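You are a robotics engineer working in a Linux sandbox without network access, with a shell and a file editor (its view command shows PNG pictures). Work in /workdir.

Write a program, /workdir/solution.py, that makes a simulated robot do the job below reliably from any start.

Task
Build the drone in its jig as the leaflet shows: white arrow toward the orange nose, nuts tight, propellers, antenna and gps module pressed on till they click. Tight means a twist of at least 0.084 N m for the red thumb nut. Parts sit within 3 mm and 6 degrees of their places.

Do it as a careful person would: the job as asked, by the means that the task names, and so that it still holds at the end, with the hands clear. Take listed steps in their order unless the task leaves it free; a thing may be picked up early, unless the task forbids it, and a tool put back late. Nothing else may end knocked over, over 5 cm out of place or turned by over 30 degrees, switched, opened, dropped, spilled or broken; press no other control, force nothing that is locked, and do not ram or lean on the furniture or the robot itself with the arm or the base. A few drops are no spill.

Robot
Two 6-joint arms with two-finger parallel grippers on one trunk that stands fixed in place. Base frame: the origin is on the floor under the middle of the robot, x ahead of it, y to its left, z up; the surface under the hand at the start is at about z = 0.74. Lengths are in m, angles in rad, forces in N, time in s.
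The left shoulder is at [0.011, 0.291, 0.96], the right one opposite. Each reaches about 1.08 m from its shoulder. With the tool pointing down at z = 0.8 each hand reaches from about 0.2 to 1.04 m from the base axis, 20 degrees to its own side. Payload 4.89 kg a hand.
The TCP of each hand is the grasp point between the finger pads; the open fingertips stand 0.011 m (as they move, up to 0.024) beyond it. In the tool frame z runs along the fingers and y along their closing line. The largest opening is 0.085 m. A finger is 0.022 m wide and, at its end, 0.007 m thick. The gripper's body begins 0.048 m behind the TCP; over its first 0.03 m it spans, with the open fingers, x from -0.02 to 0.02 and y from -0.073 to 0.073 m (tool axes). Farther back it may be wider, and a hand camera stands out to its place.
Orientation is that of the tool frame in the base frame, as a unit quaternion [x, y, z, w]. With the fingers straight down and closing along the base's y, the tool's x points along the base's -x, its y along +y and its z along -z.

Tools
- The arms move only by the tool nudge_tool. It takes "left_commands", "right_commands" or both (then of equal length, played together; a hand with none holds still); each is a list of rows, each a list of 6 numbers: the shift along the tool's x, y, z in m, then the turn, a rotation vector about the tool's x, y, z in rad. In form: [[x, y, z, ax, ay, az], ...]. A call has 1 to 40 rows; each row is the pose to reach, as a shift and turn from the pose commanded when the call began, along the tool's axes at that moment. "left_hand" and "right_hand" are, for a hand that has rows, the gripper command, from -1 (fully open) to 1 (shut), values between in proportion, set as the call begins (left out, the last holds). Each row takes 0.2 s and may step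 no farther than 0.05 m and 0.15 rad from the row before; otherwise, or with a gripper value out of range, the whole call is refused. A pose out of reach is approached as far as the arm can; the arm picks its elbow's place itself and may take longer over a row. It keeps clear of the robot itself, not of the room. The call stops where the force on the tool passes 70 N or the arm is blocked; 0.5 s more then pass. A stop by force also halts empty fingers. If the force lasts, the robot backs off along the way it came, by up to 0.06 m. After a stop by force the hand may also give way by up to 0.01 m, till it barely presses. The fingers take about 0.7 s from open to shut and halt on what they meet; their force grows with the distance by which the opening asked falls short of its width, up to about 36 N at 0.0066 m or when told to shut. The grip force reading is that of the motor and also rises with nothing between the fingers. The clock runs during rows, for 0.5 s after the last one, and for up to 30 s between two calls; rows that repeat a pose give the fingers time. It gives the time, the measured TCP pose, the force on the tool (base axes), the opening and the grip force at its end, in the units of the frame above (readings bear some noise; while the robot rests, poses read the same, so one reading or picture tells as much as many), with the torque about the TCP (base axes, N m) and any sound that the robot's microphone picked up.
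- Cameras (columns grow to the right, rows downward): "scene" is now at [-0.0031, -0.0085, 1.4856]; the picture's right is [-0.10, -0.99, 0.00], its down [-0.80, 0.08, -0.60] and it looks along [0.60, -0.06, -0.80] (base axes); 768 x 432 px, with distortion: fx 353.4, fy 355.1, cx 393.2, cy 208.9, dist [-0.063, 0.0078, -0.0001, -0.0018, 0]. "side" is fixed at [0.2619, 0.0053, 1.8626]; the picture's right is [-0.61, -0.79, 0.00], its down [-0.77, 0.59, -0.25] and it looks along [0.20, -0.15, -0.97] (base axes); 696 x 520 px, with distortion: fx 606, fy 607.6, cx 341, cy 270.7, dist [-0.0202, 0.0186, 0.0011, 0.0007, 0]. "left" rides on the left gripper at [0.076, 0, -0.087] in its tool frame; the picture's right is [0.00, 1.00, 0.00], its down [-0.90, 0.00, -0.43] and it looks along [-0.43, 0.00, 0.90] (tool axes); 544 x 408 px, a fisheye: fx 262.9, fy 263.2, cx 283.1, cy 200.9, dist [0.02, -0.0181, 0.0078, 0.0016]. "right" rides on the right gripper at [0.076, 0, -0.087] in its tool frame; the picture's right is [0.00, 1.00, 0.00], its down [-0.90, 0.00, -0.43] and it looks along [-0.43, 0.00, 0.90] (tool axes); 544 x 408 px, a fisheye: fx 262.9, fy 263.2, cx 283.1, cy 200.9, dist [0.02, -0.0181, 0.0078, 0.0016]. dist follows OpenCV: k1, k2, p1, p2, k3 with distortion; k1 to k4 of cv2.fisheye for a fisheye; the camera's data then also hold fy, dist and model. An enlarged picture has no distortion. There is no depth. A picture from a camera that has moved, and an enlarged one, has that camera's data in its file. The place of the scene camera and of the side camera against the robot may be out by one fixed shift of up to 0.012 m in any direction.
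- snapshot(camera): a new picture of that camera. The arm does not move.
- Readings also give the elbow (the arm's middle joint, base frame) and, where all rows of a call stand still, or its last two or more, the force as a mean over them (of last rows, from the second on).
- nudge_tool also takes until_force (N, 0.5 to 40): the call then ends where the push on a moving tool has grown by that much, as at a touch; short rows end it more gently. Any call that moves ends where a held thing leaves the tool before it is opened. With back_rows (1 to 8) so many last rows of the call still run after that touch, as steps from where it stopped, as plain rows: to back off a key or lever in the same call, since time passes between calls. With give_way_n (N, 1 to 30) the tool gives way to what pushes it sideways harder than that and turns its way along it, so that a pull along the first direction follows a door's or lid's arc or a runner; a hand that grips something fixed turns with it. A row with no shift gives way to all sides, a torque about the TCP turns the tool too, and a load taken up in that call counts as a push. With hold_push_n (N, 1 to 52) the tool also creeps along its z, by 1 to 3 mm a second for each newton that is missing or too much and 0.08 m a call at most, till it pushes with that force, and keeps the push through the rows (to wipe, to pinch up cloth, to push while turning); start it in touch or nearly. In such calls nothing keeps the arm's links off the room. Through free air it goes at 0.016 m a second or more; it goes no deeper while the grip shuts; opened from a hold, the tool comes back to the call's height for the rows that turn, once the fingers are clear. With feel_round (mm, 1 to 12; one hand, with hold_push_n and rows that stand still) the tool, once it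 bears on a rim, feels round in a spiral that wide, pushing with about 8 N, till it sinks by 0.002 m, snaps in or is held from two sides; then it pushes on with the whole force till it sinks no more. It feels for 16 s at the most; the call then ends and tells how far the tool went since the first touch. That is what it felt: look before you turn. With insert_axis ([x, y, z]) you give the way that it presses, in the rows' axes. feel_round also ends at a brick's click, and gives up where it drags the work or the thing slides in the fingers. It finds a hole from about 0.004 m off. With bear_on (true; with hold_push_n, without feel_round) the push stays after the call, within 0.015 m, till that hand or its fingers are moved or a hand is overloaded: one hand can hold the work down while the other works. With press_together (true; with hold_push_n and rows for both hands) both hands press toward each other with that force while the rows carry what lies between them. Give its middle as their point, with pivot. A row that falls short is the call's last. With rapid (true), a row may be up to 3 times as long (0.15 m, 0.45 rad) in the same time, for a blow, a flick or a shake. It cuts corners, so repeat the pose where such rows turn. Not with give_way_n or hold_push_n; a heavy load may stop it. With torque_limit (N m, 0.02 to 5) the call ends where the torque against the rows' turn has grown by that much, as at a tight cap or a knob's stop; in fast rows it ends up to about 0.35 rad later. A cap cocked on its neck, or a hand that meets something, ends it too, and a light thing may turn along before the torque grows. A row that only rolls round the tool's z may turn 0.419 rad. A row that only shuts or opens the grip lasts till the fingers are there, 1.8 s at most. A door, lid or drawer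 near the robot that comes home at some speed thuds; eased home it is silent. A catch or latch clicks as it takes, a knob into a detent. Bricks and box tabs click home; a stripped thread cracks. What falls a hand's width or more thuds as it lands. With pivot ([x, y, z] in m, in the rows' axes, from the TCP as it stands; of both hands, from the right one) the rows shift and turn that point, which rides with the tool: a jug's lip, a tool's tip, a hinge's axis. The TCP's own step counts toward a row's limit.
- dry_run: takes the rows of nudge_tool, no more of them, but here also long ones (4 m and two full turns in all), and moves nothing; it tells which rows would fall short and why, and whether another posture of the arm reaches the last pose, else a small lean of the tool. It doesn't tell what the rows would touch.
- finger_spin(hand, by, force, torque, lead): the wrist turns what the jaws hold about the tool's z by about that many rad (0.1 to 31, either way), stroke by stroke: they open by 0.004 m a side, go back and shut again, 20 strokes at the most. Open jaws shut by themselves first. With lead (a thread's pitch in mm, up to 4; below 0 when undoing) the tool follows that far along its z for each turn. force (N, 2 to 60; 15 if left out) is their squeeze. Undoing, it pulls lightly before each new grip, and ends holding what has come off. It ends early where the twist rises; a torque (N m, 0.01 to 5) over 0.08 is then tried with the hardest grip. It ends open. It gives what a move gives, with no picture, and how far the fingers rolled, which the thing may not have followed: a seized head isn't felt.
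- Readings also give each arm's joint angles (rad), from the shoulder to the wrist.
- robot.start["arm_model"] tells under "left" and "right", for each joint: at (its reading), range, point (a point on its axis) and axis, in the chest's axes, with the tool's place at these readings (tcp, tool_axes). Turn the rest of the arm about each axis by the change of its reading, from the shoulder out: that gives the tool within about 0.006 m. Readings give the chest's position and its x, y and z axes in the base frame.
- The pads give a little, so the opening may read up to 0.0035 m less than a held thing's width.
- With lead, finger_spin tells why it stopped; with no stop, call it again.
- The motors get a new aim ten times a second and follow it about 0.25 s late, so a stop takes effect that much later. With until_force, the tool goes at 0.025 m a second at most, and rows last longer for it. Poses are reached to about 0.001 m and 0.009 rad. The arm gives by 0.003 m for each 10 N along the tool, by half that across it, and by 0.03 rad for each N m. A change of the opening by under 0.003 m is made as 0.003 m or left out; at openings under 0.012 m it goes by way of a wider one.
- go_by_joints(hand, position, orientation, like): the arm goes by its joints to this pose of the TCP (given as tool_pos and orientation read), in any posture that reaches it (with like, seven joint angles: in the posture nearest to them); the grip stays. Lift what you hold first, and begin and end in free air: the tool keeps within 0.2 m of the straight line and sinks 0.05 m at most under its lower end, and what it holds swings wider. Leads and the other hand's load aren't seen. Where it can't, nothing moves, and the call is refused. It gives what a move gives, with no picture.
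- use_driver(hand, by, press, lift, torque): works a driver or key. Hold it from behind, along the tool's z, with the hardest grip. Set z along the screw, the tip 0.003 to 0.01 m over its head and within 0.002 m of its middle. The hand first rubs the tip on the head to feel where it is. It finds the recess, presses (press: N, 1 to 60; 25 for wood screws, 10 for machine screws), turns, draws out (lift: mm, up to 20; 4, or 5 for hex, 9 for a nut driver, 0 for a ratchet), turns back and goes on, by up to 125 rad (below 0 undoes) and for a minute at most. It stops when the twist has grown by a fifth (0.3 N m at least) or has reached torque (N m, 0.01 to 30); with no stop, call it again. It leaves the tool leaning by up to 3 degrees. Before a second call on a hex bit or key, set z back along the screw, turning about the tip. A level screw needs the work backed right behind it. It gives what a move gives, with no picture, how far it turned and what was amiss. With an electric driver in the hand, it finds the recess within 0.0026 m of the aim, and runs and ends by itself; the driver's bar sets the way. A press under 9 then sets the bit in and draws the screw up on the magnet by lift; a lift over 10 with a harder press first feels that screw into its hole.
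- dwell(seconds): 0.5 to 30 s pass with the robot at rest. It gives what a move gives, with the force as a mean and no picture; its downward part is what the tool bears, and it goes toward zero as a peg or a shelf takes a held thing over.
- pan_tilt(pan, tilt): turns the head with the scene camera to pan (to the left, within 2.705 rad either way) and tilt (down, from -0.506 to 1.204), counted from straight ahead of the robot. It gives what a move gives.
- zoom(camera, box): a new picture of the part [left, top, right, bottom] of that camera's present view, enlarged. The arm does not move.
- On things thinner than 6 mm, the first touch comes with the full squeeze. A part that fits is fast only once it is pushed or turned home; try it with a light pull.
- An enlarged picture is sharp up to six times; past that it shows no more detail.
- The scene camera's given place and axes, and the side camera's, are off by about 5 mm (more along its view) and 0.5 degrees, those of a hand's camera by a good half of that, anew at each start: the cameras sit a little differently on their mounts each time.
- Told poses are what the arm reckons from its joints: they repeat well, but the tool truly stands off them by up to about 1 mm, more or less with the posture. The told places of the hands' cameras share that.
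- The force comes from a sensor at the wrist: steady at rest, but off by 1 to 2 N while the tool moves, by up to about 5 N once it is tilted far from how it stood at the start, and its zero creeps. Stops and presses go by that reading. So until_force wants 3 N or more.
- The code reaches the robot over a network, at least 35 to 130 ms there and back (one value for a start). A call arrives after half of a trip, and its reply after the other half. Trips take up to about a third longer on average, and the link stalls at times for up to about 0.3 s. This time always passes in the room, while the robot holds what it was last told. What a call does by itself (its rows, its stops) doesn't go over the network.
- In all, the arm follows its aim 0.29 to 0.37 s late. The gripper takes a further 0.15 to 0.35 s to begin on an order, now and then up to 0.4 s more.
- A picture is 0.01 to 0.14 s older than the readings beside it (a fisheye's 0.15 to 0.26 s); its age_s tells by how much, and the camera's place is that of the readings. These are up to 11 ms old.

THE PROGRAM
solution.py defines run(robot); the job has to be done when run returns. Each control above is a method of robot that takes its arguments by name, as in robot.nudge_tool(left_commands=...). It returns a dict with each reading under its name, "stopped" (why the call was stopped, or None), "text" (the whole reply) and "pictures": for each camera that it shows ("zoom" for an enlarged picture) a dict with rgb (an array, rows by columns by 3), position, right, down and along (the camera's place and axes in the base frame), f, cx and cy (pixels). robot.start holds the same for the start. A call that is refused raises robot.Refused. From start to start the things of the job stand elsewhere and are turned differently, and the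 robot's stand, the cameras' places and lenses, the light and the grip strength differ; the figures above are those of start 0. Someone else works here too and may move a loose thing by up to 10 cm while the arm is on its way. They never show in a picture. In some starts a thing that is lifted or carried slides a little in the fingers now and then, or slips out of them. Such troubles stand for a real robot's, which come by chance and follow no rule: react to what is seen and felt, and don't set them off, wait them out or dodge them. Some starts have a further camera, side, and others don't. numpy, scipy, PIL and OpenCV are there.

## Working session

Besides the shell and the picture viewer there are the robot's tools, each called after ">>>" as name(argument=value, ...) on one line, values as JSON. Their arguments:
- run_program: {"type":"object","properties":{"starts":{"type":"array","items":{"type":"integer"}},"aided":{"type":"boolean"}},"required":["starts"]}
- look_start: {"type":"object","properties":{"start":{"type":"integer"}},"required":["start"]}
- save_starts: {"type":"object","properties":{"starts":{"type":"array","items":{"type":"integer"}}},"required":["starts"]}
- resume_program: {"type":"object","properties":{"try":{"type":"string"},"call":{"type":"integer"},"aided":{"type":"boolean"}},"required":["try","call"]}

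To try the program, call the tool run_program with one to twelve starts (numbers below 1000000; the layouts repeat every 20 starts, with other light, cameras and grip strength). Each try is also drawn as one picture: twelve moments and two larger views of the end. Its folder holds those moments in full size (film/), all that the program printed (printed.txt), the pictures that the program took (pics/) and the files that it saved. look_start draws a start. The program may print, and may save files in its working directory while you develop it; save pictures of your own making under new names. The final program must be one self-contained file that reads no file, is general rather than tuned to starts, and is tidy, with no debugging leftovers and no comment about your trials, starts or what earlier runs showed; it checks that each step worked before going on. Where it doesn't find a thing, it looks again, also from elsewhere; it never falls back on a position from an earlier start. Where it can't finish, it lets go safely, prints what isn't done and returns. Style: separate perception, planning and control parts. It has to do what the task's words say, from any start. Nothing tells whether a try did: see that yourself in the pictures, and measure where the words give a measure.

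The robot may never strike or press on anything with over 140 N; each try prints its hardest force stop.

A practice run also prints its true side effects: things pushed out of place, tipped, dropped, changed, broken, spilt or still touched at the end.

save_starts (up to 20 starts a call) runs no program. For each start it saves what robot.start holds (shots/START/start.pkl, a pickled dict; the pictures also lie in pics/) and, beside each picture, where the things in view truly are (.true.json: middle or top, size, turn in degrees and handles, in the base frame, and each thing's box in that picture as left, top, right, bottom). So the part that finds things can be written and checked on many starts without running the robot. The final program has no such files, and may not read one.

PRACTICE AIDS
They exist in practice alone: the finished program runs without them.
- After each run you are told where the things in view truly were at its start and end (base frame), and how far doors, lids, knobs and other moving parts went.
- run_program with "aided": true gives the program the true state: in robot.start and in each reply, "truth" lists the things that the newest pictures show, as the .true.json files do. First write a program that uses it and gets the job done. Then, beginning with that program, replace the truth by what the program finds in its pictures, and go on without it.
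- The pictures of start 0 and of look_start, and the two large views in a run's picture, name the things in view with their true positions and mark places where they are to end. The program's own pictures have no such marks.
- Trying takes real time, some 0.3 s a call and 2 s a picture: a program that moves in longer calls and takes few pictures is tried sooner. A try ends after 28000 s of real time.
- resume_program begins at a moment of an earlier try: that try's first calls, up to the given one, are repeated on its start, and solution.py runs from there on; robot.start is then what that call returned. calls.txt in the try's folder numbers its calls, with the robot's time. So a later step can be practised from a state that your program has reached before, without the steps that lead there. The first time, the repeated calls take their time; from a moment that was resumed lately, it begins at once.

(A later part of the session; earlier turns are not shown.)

```bash
cd /workdir; cat dev/ends.py; timeout 120 python3 dev/ends.py 040 116 117 118 119 120 121; cp /tmp/e.png /tmp/e1.png; timeout 120 python3 dev/ends.py 040 122 123 124 125 126 127; cp /tmp/e.png /tmp/e2.png; cmp solution.py old/solution_v037_final.py && echo same
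```

```text
import sys, glob, cv2, numpy as np
run, starts = sys.argv[1], sys.argv[2:]
tiles=[]
for s in starts:
    f=sorted(glob.glob(f'/workdir/runs/{run}_start{s}/film/*.png'))[-1]
    im=cv2.imread(f)
    hsv=cv2.cvtColor(im,cv2.COLOR_BGR2HSV)
    m=((hsv[...,0]>158)&(hsv[...,0]<172)&(hsv[...,1]>110)&(hsv[...,2]>110))
    m[:, :im.shape[1]//4]=0
    ys,xs=np.nonzero(m)
    cx,cy=int(np.mean([np.percentile(xs,5),np.percentile(xs,95)])),int(np.mean([np.percentile(ys,5),np.percentile(ys,95)]))
    p=cv2.copyMakeBorder(im,100,100,100,100,0)[cy+100-48:cy+100+48,cx+100-64:cx+100+64]
    p=cv2.resize(p,None,fx=3,fy=3,interpolation=cv2.INTER_CUBIC)
    cv2.putText(p,s,(4,18),0,0.6,(255,255,255),2); tiles.append(p)
while len(tiles)%4: tiles.append(tiles[0]*0)
cv2.imwrite('/tmp/e.png',np.vstack([np.hstack(tiles[i:i+4]) for i in range(0,len(tiles),4)]))
same
```

View /tmp/e1.png

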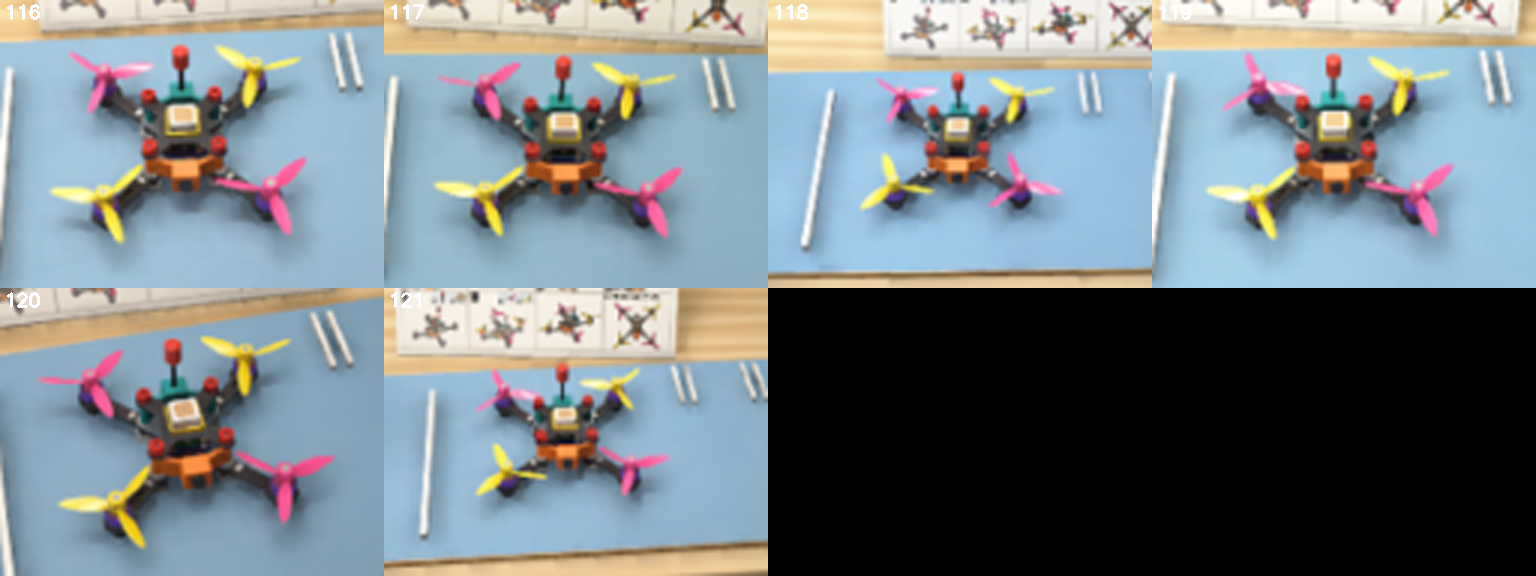

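View /tmp/e2.png

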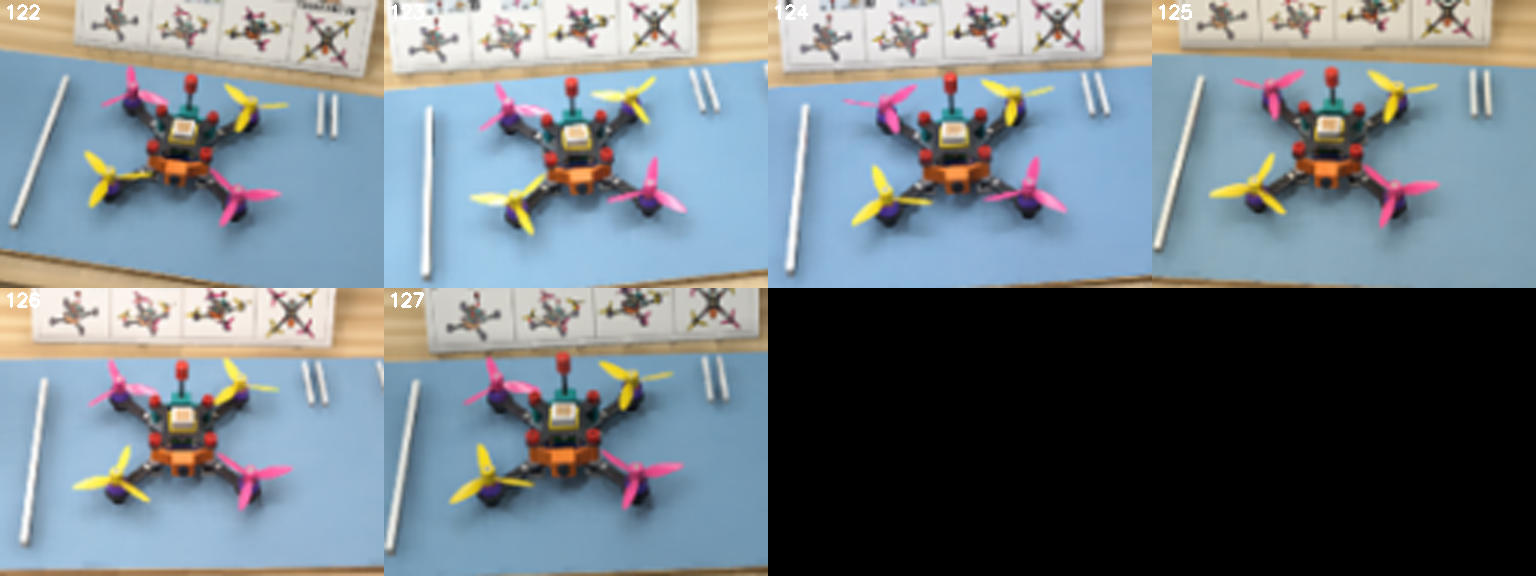

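>>> run_program(starts=[128,129,130,131,132,133,134,135], aided=false)

```text
start 128: the program ran to its end; ended at 1077 s after 545 calls; force stops 0; side effects: none; picture: runs/041_start128/film.png
truly, at the start (base frame, m): motor arm middle [0.701, 0.242, 0.771], turned 111.0 degrees; motor arm middle [0.67, 0.087, 0.766], turned 62.0 degrees; motor arm middle [0.824, 0.149, 0.766], turned 116.0 degrees; motor arm middle [0.953, 0.17, 0.766], turned 93.0 degrees; silver clamp plate middle [0.91, -0.15, 0.76], turned -90.0 degrees; blue speed controller middle [0.751, -0.117, 0.754], turned -120.0 degrees; green flight controller middle [0.742, -0.185, 0.754], turned 171.0 degrees; orange camera pod middle [0.818, -0.148, 0.762], turned -90.0 degrees; teal tail mount middle [0.814, -0.25, 0.762], turned -90.0 degrees; top plate middle [0.91, -0.252, 0.762], turned -90.0 degrees; red thumb nut middle [0.665, -0.034, 0.755], turned 124.0 degrees; red thumb nut middle [0.689, -0.204, 0.755], turned -118.0 degrees; red thumb nut middle [0.733, -0.061, 0.755], turned 164.0 degrees; red thumb nut middle [0.658, -0.22, 0.755], turned -12.0 degrees; white gps module middle [0.754, -0.25, 0.757], turned 8.0 degrees; push-in antenna middle [0.67, -0.342, 0.784], turned -90.0 degrees
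truly, at the end (base frame, m): motor arm middle [0.842, -0.017, 0.771], turned -46.0 degrees; motor arm middle [0.75, 0.077, 0.771], turned 135.0 degrees; motor arm middle [0.842, 0.077, 0.771], turned 45.0 degrees; motor arm middle [0.749, -0.015, 0.771], turned -136.0 degrees; silver clamp plate middle [0.796, 0.03, 0.769], turned -1.0 degrees; blue speed controller middle [0.8, 0.03, 0.775], turned -91.0 degrees; green flight controller middle [0.795, 0.03, 0.784], turned -91.0 degrees; orange camera pod middle [0.749, 0.031, 0.782], turned -91.0 degrees; teal tail mount middle [0.839, 0.03, 0.782], turned -91.0 degrees; top plate middle [0.796, 0.03, 0.798], turned -91.0 degrees; red thumb nut middle [0.764, 0.063, 0.802], turned 76.0 degrees; red thumb nut middle [0.827, -0.002, 0.802], turned -169.0 degrees; red thumb nut middle [0.763, -0.001, 0.802], turned 102.0 degrees; red thumb nut middle [0.828, 0.062, 0.802], turned -6.0 degrees; white gps module middle [0.796, 0.03, 0.804], turned -1.0 degrees; push-in antenna middle [0.846, 0.03, 0.813], turned -61.0 degrees
Trying again: the thumb nut has moved.
The drone is built.

start 129: the program ran to its end; ended at 1045 s after 513 calls; force stops 0; side effects: none; picture: runs/041_start129/film.png
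truly, at the start (base frame, m): motor arm middle [0.638, 0.211, 0.766], turned -86.0 degrees; motor arm middle [0.756, 0.235, 0.771], turned 106.0 degrees; motor arm middle [0.82, 0.238, 0.771], turned 90.0 degrees; motor arm middle [0.915, 0.189, 0.766], turned 54.0 degrees; silver clamp plate middle [0.91, -0.15, 0.76], turned -90.0 degrees; blue speed controller middle [0.722, -0.143, 0.754], turned -162.0 degrees; green flight controller middle [0.733, -0.205, 0.754], turned -90.0 degrees; orange camera pod middle [0.813, -0.131, 0.762], turned -1.0 degrees; teal tail mount middle [0.793, -0.209, 0.762], turned 91.0 degrees; top plate middle [0.91, -0.252, 0.762], turned -90.0 degrees; red thumb nut middle [0.684, 0.035, 0.755], turned -41.0 degrees; red thumb nut middle [0.641, -0.269, 0.755], turned 161.0 degrees; red thumb nut middle [0.797, 0.093, 0.755], turned 85.0 degrees; red thumb nut middle [0.692, -0.211, 0.755], turned 75.0 degrees; white gps module middle [0.715, -0.27, 0.757], turned -114.0 degrees; push-in antenna middle [0.67, -0.342, 0.784], turned -90.0 degrees
truly, at the end (base frame, m): motor arm middle [0.75, -0.016, 0.771], turned -135.0 degrees; motor arm middle [0.75, 0.077, 0.771], turned 134.0 degrees; motor arm middle [0.842, 0.077, 0.771], turned 45.0 degrees; motor arm middle [0.843, -0.016, 0.771], turned -44.0 degrees; silver clamp plate middle [0.796, 0.03, 0.769], turned 0.0 degrees; blue speed controller middle [0.799, 0.031, 0.775], turned -90.0 degrees; green flight controller middle [0.795, 0.031, 0.784], turned -90.0 degrees; orange camera pod middle [0.749, 0.03, 0.782], turned -90.0 degrees; teal tail mount middle [0.839, 0.031, 0.782], turned -90.0 degrees; top plate middle [0.796, 0.03, 0.798], turned -90.0 degrees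; red thumb nut middle [0.764, 0.062, 0.802], turned -90.0 degrees; red thumb nut middle [0.828, -0.002, 0.802], turned 139.0 degrees; red thumb nut middle [0.828, 0.062, 0.802], turned -75.0 degrees; red thumb nut middle [0.764, -0.002, 0.802], turned 27.0 degrees; white gps module middle [0.796, 0.03, 0.804], turned -90.0 degrees; push-in antenna middle [0.847, 0.031, 0.813], turned -60.0 degrees
The drone is built.

start 130: the program ran to its end; ended at 1161 s after 581 calls; force stops 0; side effects: none; picture: runs/041_start130/film.png
truly, at the start (base frame, m): motor arm middle [0.56, 0.01, 0.766], turned -35.0 degrees; motor arm middle [0.663, 0.122, 0.771], turned -101.0 degrees; motor arm middle [0.72, 0.138, 0.771], turned 90.0 degrees; motor arm middle [0.805, 0.105, 0.771], turned 35.0 degrees; silver clamp plate middle [0.81, -0.25, 0.76], turned -90.0 degrees; blue speed controller middle [0.605, -0.207, 0.754], turned 103.0 degrees; green flight controller middle [0.597, -0.297, 0.754], turned 65.0 degrees; orange camera pod middle [0.718, -0.248, 0.762], turned -90.0 degrees; teal tail mount middle [0.71, -0.354, 0.762], turned 86.0 degrees; top plate middle [0.81, -0.352, 0.762], turned -90.0 degrees; red thumb nut middle [0.576, -0.097, 0.755], turned -44.0 degrees; red thumb nut middle [0.548, -0.236, 0.755], turned -171.0 degrees; red thumb nut middle [0.544, -0.278, 0.755], turned -36.0 degrees; red thumb nut middle [0.564, -0.129, 0.755], turned 81.0 degrees; white gps module middle [0.599, -0.529, 0.747], turned 170.0 degrees; push-in antenna middle [0.57, -0.442, 0.784], turned -90.0 degrees
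truly, at the end (base frame, m): motor arm middle [0.647, -0.024, 0.771], turned 138.0 degrees; motor arm middle [0.647, -0.115, 0.771], turned -136.0 degrees; motor arm middle [0.741, -0.023, 0.771], turned 46.0 degrees; motor arm middle [0.74, -0.117, 0.771], turned -47.0 degrees; silver clamp plate middle [0.694, -0.07, 0.769], turned -90.0 degrees; blue speed controller middle [0.699, -0.07, 0.775], turned -90.0 degrees; green flight controller middle [0.695, -0.07, 0.784], turned -90.0 degrees; orange camera pod middle [0.647, -0.069, 0.782], turned -90.0 degrees; teal tail mount middle [0.737, -0.071, 0.782], turned -90.0 degrees; top plate middle [0.695, -0.07, 0.798], turned -90.0 degrees; red thumb nut middle [0.662, -0.102, 0.802], turned -106.0 degrees; red thumb nut middle [0.726, -0.102, 0.802], turned 134.0 degrees; red thumb nut middle [0.727, -0.038, 0.802], turned -53.0 degrees; red thumb nut middle [0.663, -0.038, 0.802], turned 26.0 degrees; white gps module middle [0.695, -0.07, 0.804], turned -90.0 degrees; push-in antenna middle [0.745, -0.071, 0.813], turned -60.0 degrees
Trying again: the motor arm is caught.
Trying again: the fingers missed the tail mount.
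Trying again: the fingers met something on their way to the gps module.
The drone is built.

start 131: the program ran to its end; ended at 1114 s after 565 calls; force stops 0; side effects: none; picture: runs/041_start131/film.png
truly, at the start (base frame, m): motor arm middle [0.62, 0.188, 0.771], turned 90.0 degrees; motor arm middle [0.697, 0.164, 0.771], turned -128.0 degrees; motor arm middle [0.6, 0.036, 0.766], turned 67.0 degrees; motor arm middle [0.887, -0.078, 0.766], turned 115.0 degrees; silver clamp plate middle [0.86, -0.2, 0.76], turned -90.0 degrees; blue speed controller middle [0.655, -0.315, 0.754], turned -97.0 degrees; green flight controller middle [0.674, -0.227, 0.754], turned -59.0 degrees; orange camera pod middle [0.768, -0.198, 0.762], turned -90.0 degrees; teal tail mount middle [0.776, -0.293, 0.762], turned 83.0 degrees; top plate middle [0.86, -0.302, 0.762], turned -90.0 degrees; red thumb nut middle [0.642, -0.102, 0.755], turned -35.0 degrees; red thumb nut middle [0.6, -0.1, 0.755], turned 71.0 degrees; red thumb nut middle [0.588, -0.296, 0.755], turned 118.0 degrees; red thumb nut middle [0.675, -0.077, 0.755], turned 151.0 degrees; white gps module middle [0.67, -0.463, 0.755], turned -23.0 degrees; push-in antenna middle [0.62, -0.392, 0.784], turned -90.0 degrees
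truly, at the end (base frame, m): motor arm middle [0.79, -0.068, 0.771], turned -47.0 degrees; motor arm middle [0.792, 0.025, 0.771], turned 44.0 degrees; motor arm middle [0.699, 0.027, 0.771], turned 134.0 degrees; motor arm middle [0.698, -0.066, 0.771], turned -136.0 degrees; silver clamp plate middle [0.744, -0.021, 0.769], turned -1.0 degrees; blue speed controller middle [0.749, -0.021, 0.775], turned -91.0 degrees; green flight controller middle [0.745, -0.021, 0.784], turned -91.0 degrees; orange camera pod middle [0.698, -0.02, 0.782], turned -91.0 degrees; teal tail mount middle [0.788, -0.021, 0.782], turned -91.0 degrees; top plate middle [0.746, -0.02, 0.798], turned -91.0 degrees; red thumb nut middle [0.778, 0.011, 0.802], turned -88.0 degrees; red thumb nut middle [0.714, 0.012, 0.802], turned 40.0 degrees; red thumb nut middle [0.776, -0.053, 0.802], turned 85.0 degrees; red thumb nut middle [0.712, -0.052, 0.802], turned 66.0 degrees; white gps module middle [0.746, -0.02, 0.804], turned 89.0 degrees; push-in antenna middle [0.796, -0.021, 0.813], turned -62.0 degrees
Trying again: the flight controller has moved.
The drone is built.

start 132: the program ran to its end; ended at 1043 s after 520 calls; force stops 0; side effects: none; picture: runs/041_start132/film.png
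truly, at the start (base frame, m): motor arm middle [0.645, 0.163, 0.771], turned 102.0 degrees; motor arm middle [0.706, -0.031, 0.766], turned -93.0 degrees; motor arm middle [0.8, 0.172, 0.771], turned -124.0 degrees; motor arm middle [0.892, 0.137, 0.771], turned 73.0 degrees; silver clamp plate middle [0.91, -0.2, 0.76], turned -90.0 degrees; blue speed controller middle [0.738, -0.162, 0.754], turned -154.0 degrees; green flight controller middle [0.73, -0.27, 0.754], turned -15.0 degrees; orange camera pod middle [0.818, -0.198, 0.762], turned -90.0 degrees; teal tail mount middle [0.81, -0.277, 0.762], turned 17.0 degrees; top plate middle [0.91, -0.302, 0.762], turned -90.0 degrees; red thumb nut middle [0.635, 0.0, 0.755], turned 176.0 degrees; red thumb nut middle [0.64, -0.189, 0.755], turned -35.0 degrees; red thumb nut middle [0.67, -0.13, 0.755], turned -87.0 degrees; red thumb nut middle [0.641, -0.309, 0.755], turned -117.0 degrees; white gps module middle [0.733, -0.318, 0.757], turned -90.0 degrees; push-in antenna middle [0.67, -0.392, 0.784], turned -90.0 degrees
truly, at the end (base frame, m): motor arm middle [0.842, 0.026, 0.771], turned 46.0 degrees; motor arm middle [0.749, 0.025, 0.771], turned 137.0 degrees; motor arm middle [0.748, -0.065, 0.771], turned -137.0 degrees; motor arm middle [0.842, -0.067, 0.771], turned -46.0 degrees; silver clamp plate middle [0.795, -0.021, 0.769], turned -1.0 degrees; blue speed controller middle [0.8, -0.02, 0.775], turned -91.0 degrees; green flight controller middle [0.796, -0.02, 0.784], turned -91.0 degrees; orange camera pod middle [0.749, -0.02, 0.782], turned -91.0 degrees; teal tail mount middle [0.839, -0.02, 0.782], turned -91.0 degrees; top plate middle [0.796, -0.02, 0.798], turned -91.0 degrees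; red thumb nut middle [0.764, 0.012, 0.802], turned 135.0 degrees; red thumb nut middle [0.827, -0.053, 0.802], turned -90.0 degrees; red thumb nut middle [0.763, -0.052, 0.802], turned -152.0 degrees; red thumb nut middle [0.828, 0.011, 0.802], turned -139.0 degrees; white gps module middle [0.796, -0.02, 0.804], turned -91.0 degrees; push-in antenna middle [0.846, -0.02, 0.813], turned -60.0 degrees
The drone is built.

start 133: the program ran to its end; ended at 1051 s after 513 calls; force stops 0; side effects: none; picture: runs/041_start133/film.png
truly, at the start (base frame, m): motor arm middle [0.48, 0.054, 0.763], turned 59.0 degrees; motor arm middle [0.627, 0.052, 0.771], turned 93.0 degrees; motor arm middle [0.67, 0.088, 0.771], turned 90.0 degrees; motor arm middle [0.728, -0.128, 0.766], turned 87.0 degrees; silver clamp plate middle [0.76, -0.3, 0.76], turned -90.0 degrees; blue speed controller middle [0.582, -0.23, 0.754], turned -7.0 degrees; green flight controller middle [0.583, -0.355, 0.754], turned -90.0 degrees; orange camera pod middle [0.67, -0.242, 0.762], turned 104.0 degrees; teal tail mount middle [0.664, -0.4, 0.762], turned -90.0 degrees; top plate middle [0.76, -0.402, 0.762], turned -90.0 degrees; red thumb nut middle [0.537, -0.02, 0.755], turned 14.0 degrees; red thumb nut middle [0.557, -0.13, 0.755], turned 49.0 degrees; red thumb nut middle [0.507, -0.21, 0.755], turned 91.0 degrees; red thumb nut middle [0.538, -0.313, 0.755], turned -26.0 degrees; white gps module middle [0.583, -0.418, 0.757], turned -90.0 degrees; push-in antenna middle [0.52, -0.492, 0.784], turned -90.0 degrees
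truly, at the end (base frame, m): motor arm middle [0.599, -0.074, 0.771], turned 135.0 degrees; motor arm middle [0.598, -0.166, 0.771], turned -136.0 degrees; motor arm middle [0.692, -0.074, 0.771], turned 45.0 degrees; motor arm middle [0.692, -0.167, 0.771], turned -45.0 degrees; silver clamp plate middle [0.645, -0.121, 0.769], turned 0.0 degrees; blue speed controller middle [0.649, -0.12, 0.775], turned -90.0 degrees; green flight controller middle [0.645, -0.12, 0.784], turned -90.0 degrees; orange camera pod middle [0.599, -0.12, 0.782], turned -90.0 degrees; teal tail mount middle [0.688, -0.121, 0.782], turned -90.0 degrees; top plate middle [0.646, -0.121, 0.798], turned -90.0 degrees; red thumb nut middle [0.678, -0.088, 0.802], turned -40.0 degrees; red thumb nut middle [0.613, -0.152, 0.802], turned -18.0 degrees; red thumb nut middle [0.614, -0.088, 0.802], turned 33.0 degrees; red thumb nut middle [0.677, -0.152, 0.802], turned -81.0 degrees; white gps module middle [0.646, -0.121, 0.804], turned -91.0 degrees; push-in antenna middle [0.696, -0.121, 0.813], turned -60.0 degrees
The drone is built.

start 134: the program ran to its end; ended at 1099 s after 537 calls; force stops 0; side effects: none; picture: runs/041_start134/film.png
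truly, at the start (base frame, m): motor arm middle [0.654, 0.131, 0.766], turned -99.0 degrees; motor arm middle [0.676, 0.269, 0.766], turned -59.0 degrees; motor arm middle [0.82, 0.238, 0.771], turned 90.0 degrees; motor arm middle [0.925, 0.16, 0.771], turned -53.0 degrees; silver clamp plate middle [0.91, -0.15, 0.76], turned -90.0 degrees; blue speed controller middle [0.739, -0.091, 0.754], turned -5.0 degrees; green flight controller middle [0.717, -0.177, 0.754], turned -81.0 degrees; orange camera pod middle [0.817, -0.129, 0.762], turned 13.0 degrees; teal tail mount middle [0.814, -0.25, 0.762], turned -90.0 degrees; top plate middle [0.91, -0.252, 0.762], turned -90.0 degrees; red thumb nut middle [0.745, 0.133, 0.755], turned 27.0 degrees; red thumb nut middle [0.712, 0.07, 0.755], turned 15.0 degrees; red thumb nut middle [0.766, -0.041, 0.755], turned 180.0 degrees; red thumb nut middle [0.692, -0.285, 0.755], turned 171.0 degrees; white gps module middle [0.765, -0.29, 0.757], turned -179.0 degrees; push-in antenna middle [0.67, -0.342, 0.784], turned -90.0 degrees
truly, at the end (base frame, m): motor arm middle [0.749, 0.077, 0.771], turned 135.0 degrees; motor arm middle [0.842, 0.077, 0.771], turned 46.0 degrees; motor arm middle [0.749, -0.015, 0.771], turned -135.0 degrees; motor arm middle [0.842, -0.016, 0.771], turned -45.0 degrees; silver clamp plate middle [0.796, 0.031, 0.769], turned -90.0 degrees; blue speed controller middle [0.8, 0.03, 0.775], turned -90.0 degrees; green flight controller middle [0.796, 0.03, 0.784], turned -90.0 degrees; orange camera pod middle [0.749, 0.031, 0.782], turned -90.0 degrees; teal tail mount middle [0.839, 0.031, 0.782], turned -90.0 degrees; top plate middle [0.797, 0.031, 0.798], turned -90.0 degrees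; red thumb nut middle [0.828, 0.063, 0.802], turned -55.0 degrees; red thumb nut middle [0.764, 0.063, 0.802], turned -40.0 degrees; red thumb nut middle [0.828, -0.001, 0.802], turned 161.0 degrees; red thumb nut middle [0.764, -0.001, 0.802], turned 145.0 degrees; white gps module middle [0.797, 0.031, 0.804], turned 180.0 degrees; push-in antenna middle [0.847, 0.031, 0.813], turned -59.0 degrees
Trying again: the fingers met something on their way to the thumb nut.
The drone is built.

start 135: the program ran to its end; ended at 1052 s after 566 calls; force stops 0; side effects: none; picture: runs/041_start135/film.png
truly, at the start (base frame, m): motor arm middle [0.607, 0.263, 0.771], turned -31.0 degrees; motor arm middle [0.695, 0.288, 0.771], turned 90.0 degrees; motor arm middle [0.769, 0.248, 0.771], turned 131.0 degrees; motor arm middle [0.876, 0.186, 0.766], turned -106.0 degrees; silver clamp plate middle [0.86, -0.1, 0.76], turned -90.0 degrees; blue speed controller middle [0.687, -0.082, 0.754], turned -90.0 degrees; green flight controller middle [0.683, -0.155, 0.754], turned -90.0 degrees; orange camera pod middle [0.77, -0.072, 0.762], turned -118.0 degrees; teal tail mount middle [0.766, -0.19, 0.762], turned 80.0 degrees; top plate middle [0.86, -0.202, 0.762], turned -90.0 degrees; red thumb nut middle [0.617, 0.172, 0.755], turned -5.0 degrees; red thumb nut middle [0.701, 0.01, 0.755], turned 34.0 degrees; red thumb nut middle [0.657, 0.008, 0.755], turned 96.0 degrees; red thumb nut middle [0.619, -0.137, 0.755], turned 2.0 degrees; white gps module middle [0.706, -0.219, 0.757], turned 94.0 degrees; push-in antenna middle [0.62, -0.292, 0.784], turned -90.0 degrees
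truly, at the end (base frame, m): motor arm middle [0.699, 0.126, 0.771], turned 135.0 degrees; motor arm middle [0.791, 0.127, 0.771], turned 45.0 degrees; motor arm middle [0.699, 0.034, 0.771], turned -136.0 degrees; motor arm middle [0.792, 0.033, 0.771], turned -45.0 degrees; silver clamp plate middle [0.745, 0.08, 0.769], turned -90.0 degrees; blue speed controller middle [0.749, 0.08, 0.775], turned -90.0 degrees; green flight controller middle [0.745, 0.08, 0.784], turned -90.0 degrees; orange camera pod middle [0.699, 0.08, 0.782], turned -90.0 degrees; teal tail mount middle [0.788, 0.08, 0.782], turned -90.0 degrees; top plate middle [0.746, 0.079, 0.798], turned -90.0 degrees; red thumb nut middle [0.713, 0.112, 0.802], turned -45.0 degrees; red thumb nut middle [0.777, 0.048, 0.802], turned 16.0 degrees; red thumb nut middle [0.713, 0.048, 0.802], turned 44.0 degrees; red thumb nut middle [0.777, 0.112, 0.802], turned -50.0 degrees; white gps module middle [0.746, 0.079, 0.804], turned 90.0 degrees; push-in antenna middle [0.796, 0.08, 0.813], turned -60.0 degrees
Trying again: the pink propeller has slipped out of the fingers.
The drone is built.
```

```bash
cd /workdir; timeout 120 python3 dev/ends.py 041 128 129 130 131 132 133 134 135; cmp solution.py old/solution_v037_final.py && echo same; grep -h "Trying" runs/040_*/printed.txt runs/041_*/printed.txt | sort | uniq -c; grep -l "Trying" runs/040_*/printed.txt runs/041_*/printed.txt | wc -l; grep -n "open(\|pickle\|truth\|imwrite\|_start[0-9]" solution.py | head; sed -n 1,30p solution.py
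```

```text
same
      1 Trying again: the fingers met something on their way to the gps module.
      2 Trying again: the fingers met something on their way to the motor arm.
      1 Trying again: the fingers met something on their way to the thumb nut.
      1 Trying again: the fingers missed the motor arm.
      1 Trying again: the fingers missed the tail mount.
      1 Trying again: the flight controller has moved.
      1 Trying again: the gps module isn't where it was seen.
      1 Trying again: the motor arm doesn't lie well in the fingers.
      1 Trying again: the motor arm is caught.
      1 Trying again: the pink propeller has slipped out of the fingers.
      1 Trying again: the right hand fell short.
      2 Trying again: the thumb nut has moved.
10
"""Builds the four-inch drone in its jig, step by step as the leaflet shows.

Lengths are in mm and poses are 4 x 4 matrices; only the Hand and the cameras convert to the
robot's units.  The parts of the program: geometry, the kit's shapes, perception, planning,
control, and the assembly steps that tie them together.
"""
import itertools
from collections import Counter
from copy import copy
from dataclasses import dataclass, replace
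from functools import cached_property, lru_cache

import cv2
import numpy as np
from scipy.optimize import least_squares
from scipy.spatial.distance import cdist
from scipy.spatial.transform import Rotation


# ======================================================================================
# Geometry
# ======================================================================================

def pose(position=(0, 0, 0), turn=(0, 0, 0)):
    """The pose with this position and this rotation vector."""
    matrix = np.eye(4)
    matrix[:3, :3] = cv2.Rodrigues(np.asarray(turn, float))[0]
    matrix[:3, 3] = position
    return matrix
```

View /tmp/e.png

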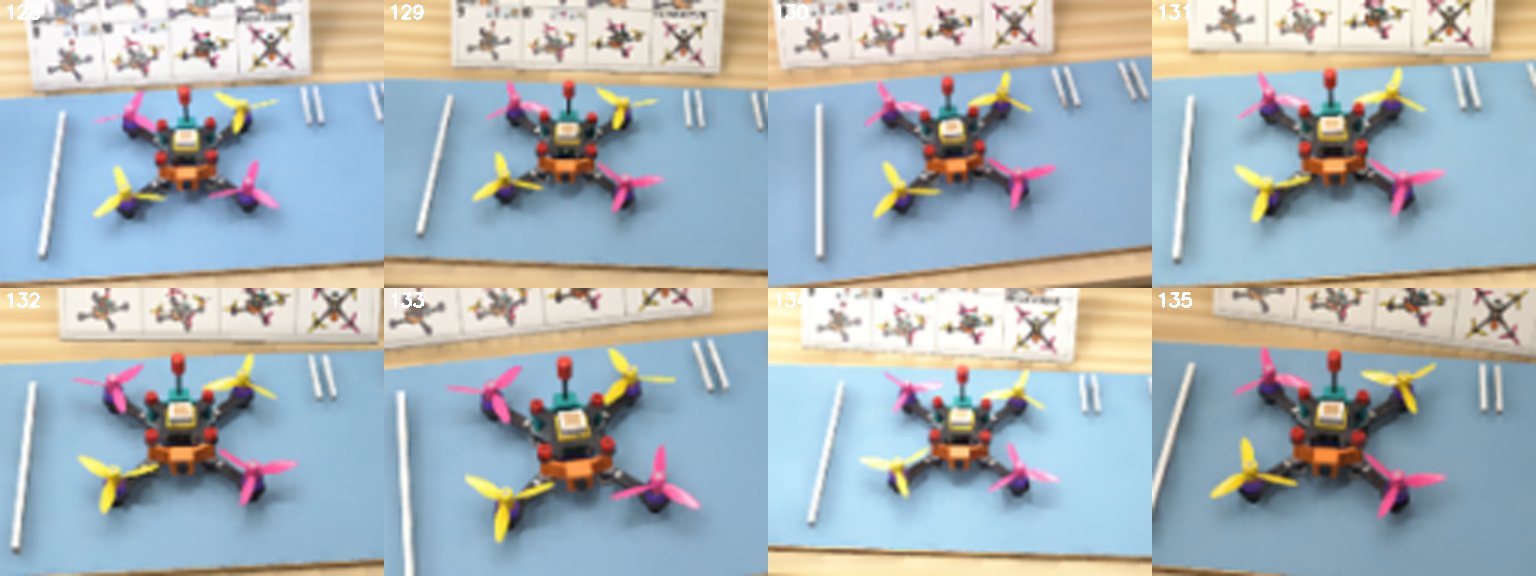

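View /workdir/runs/041_start135/film.png

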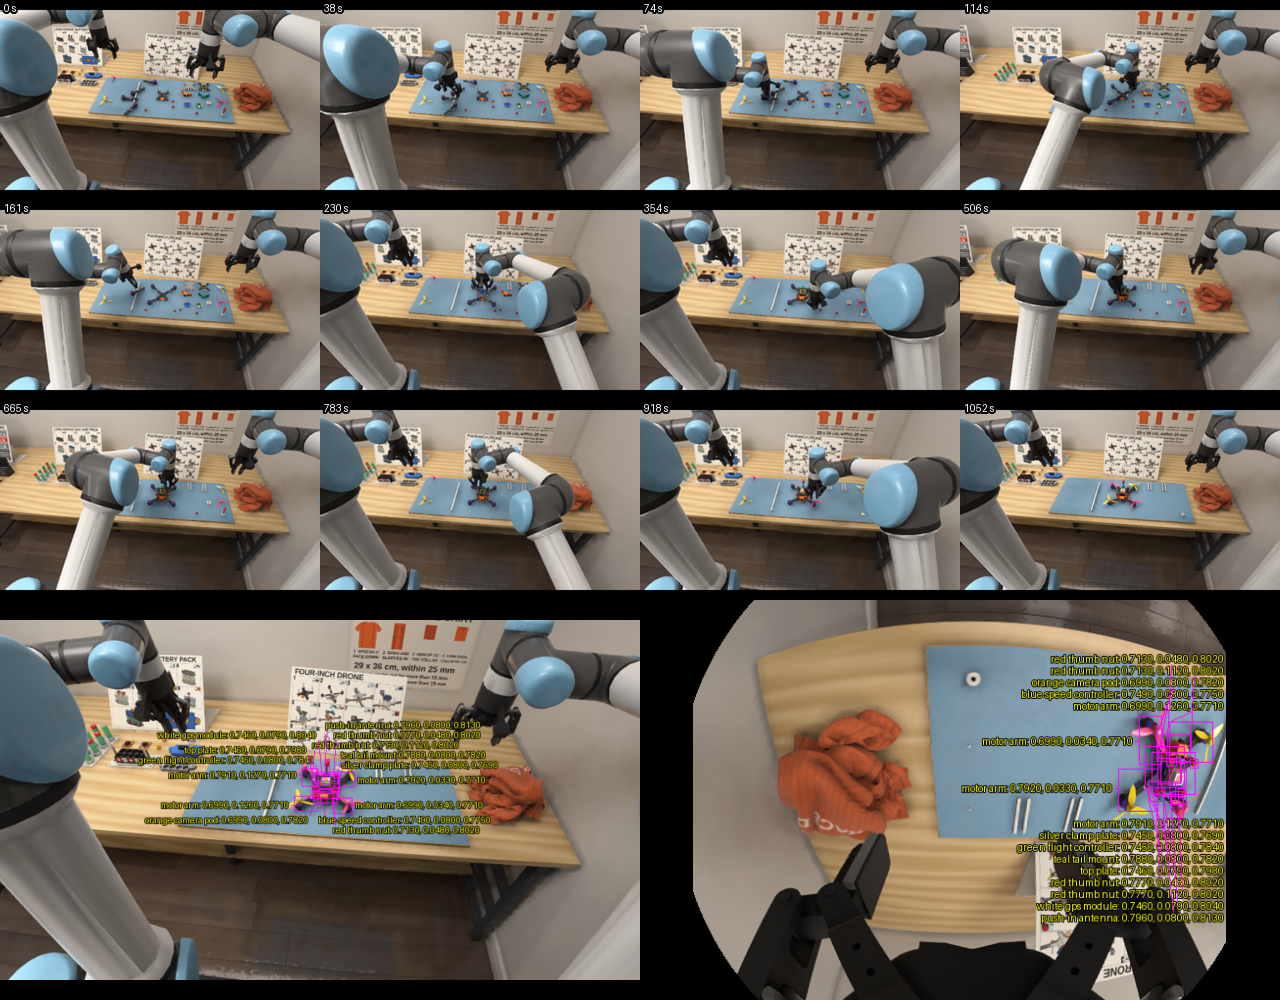

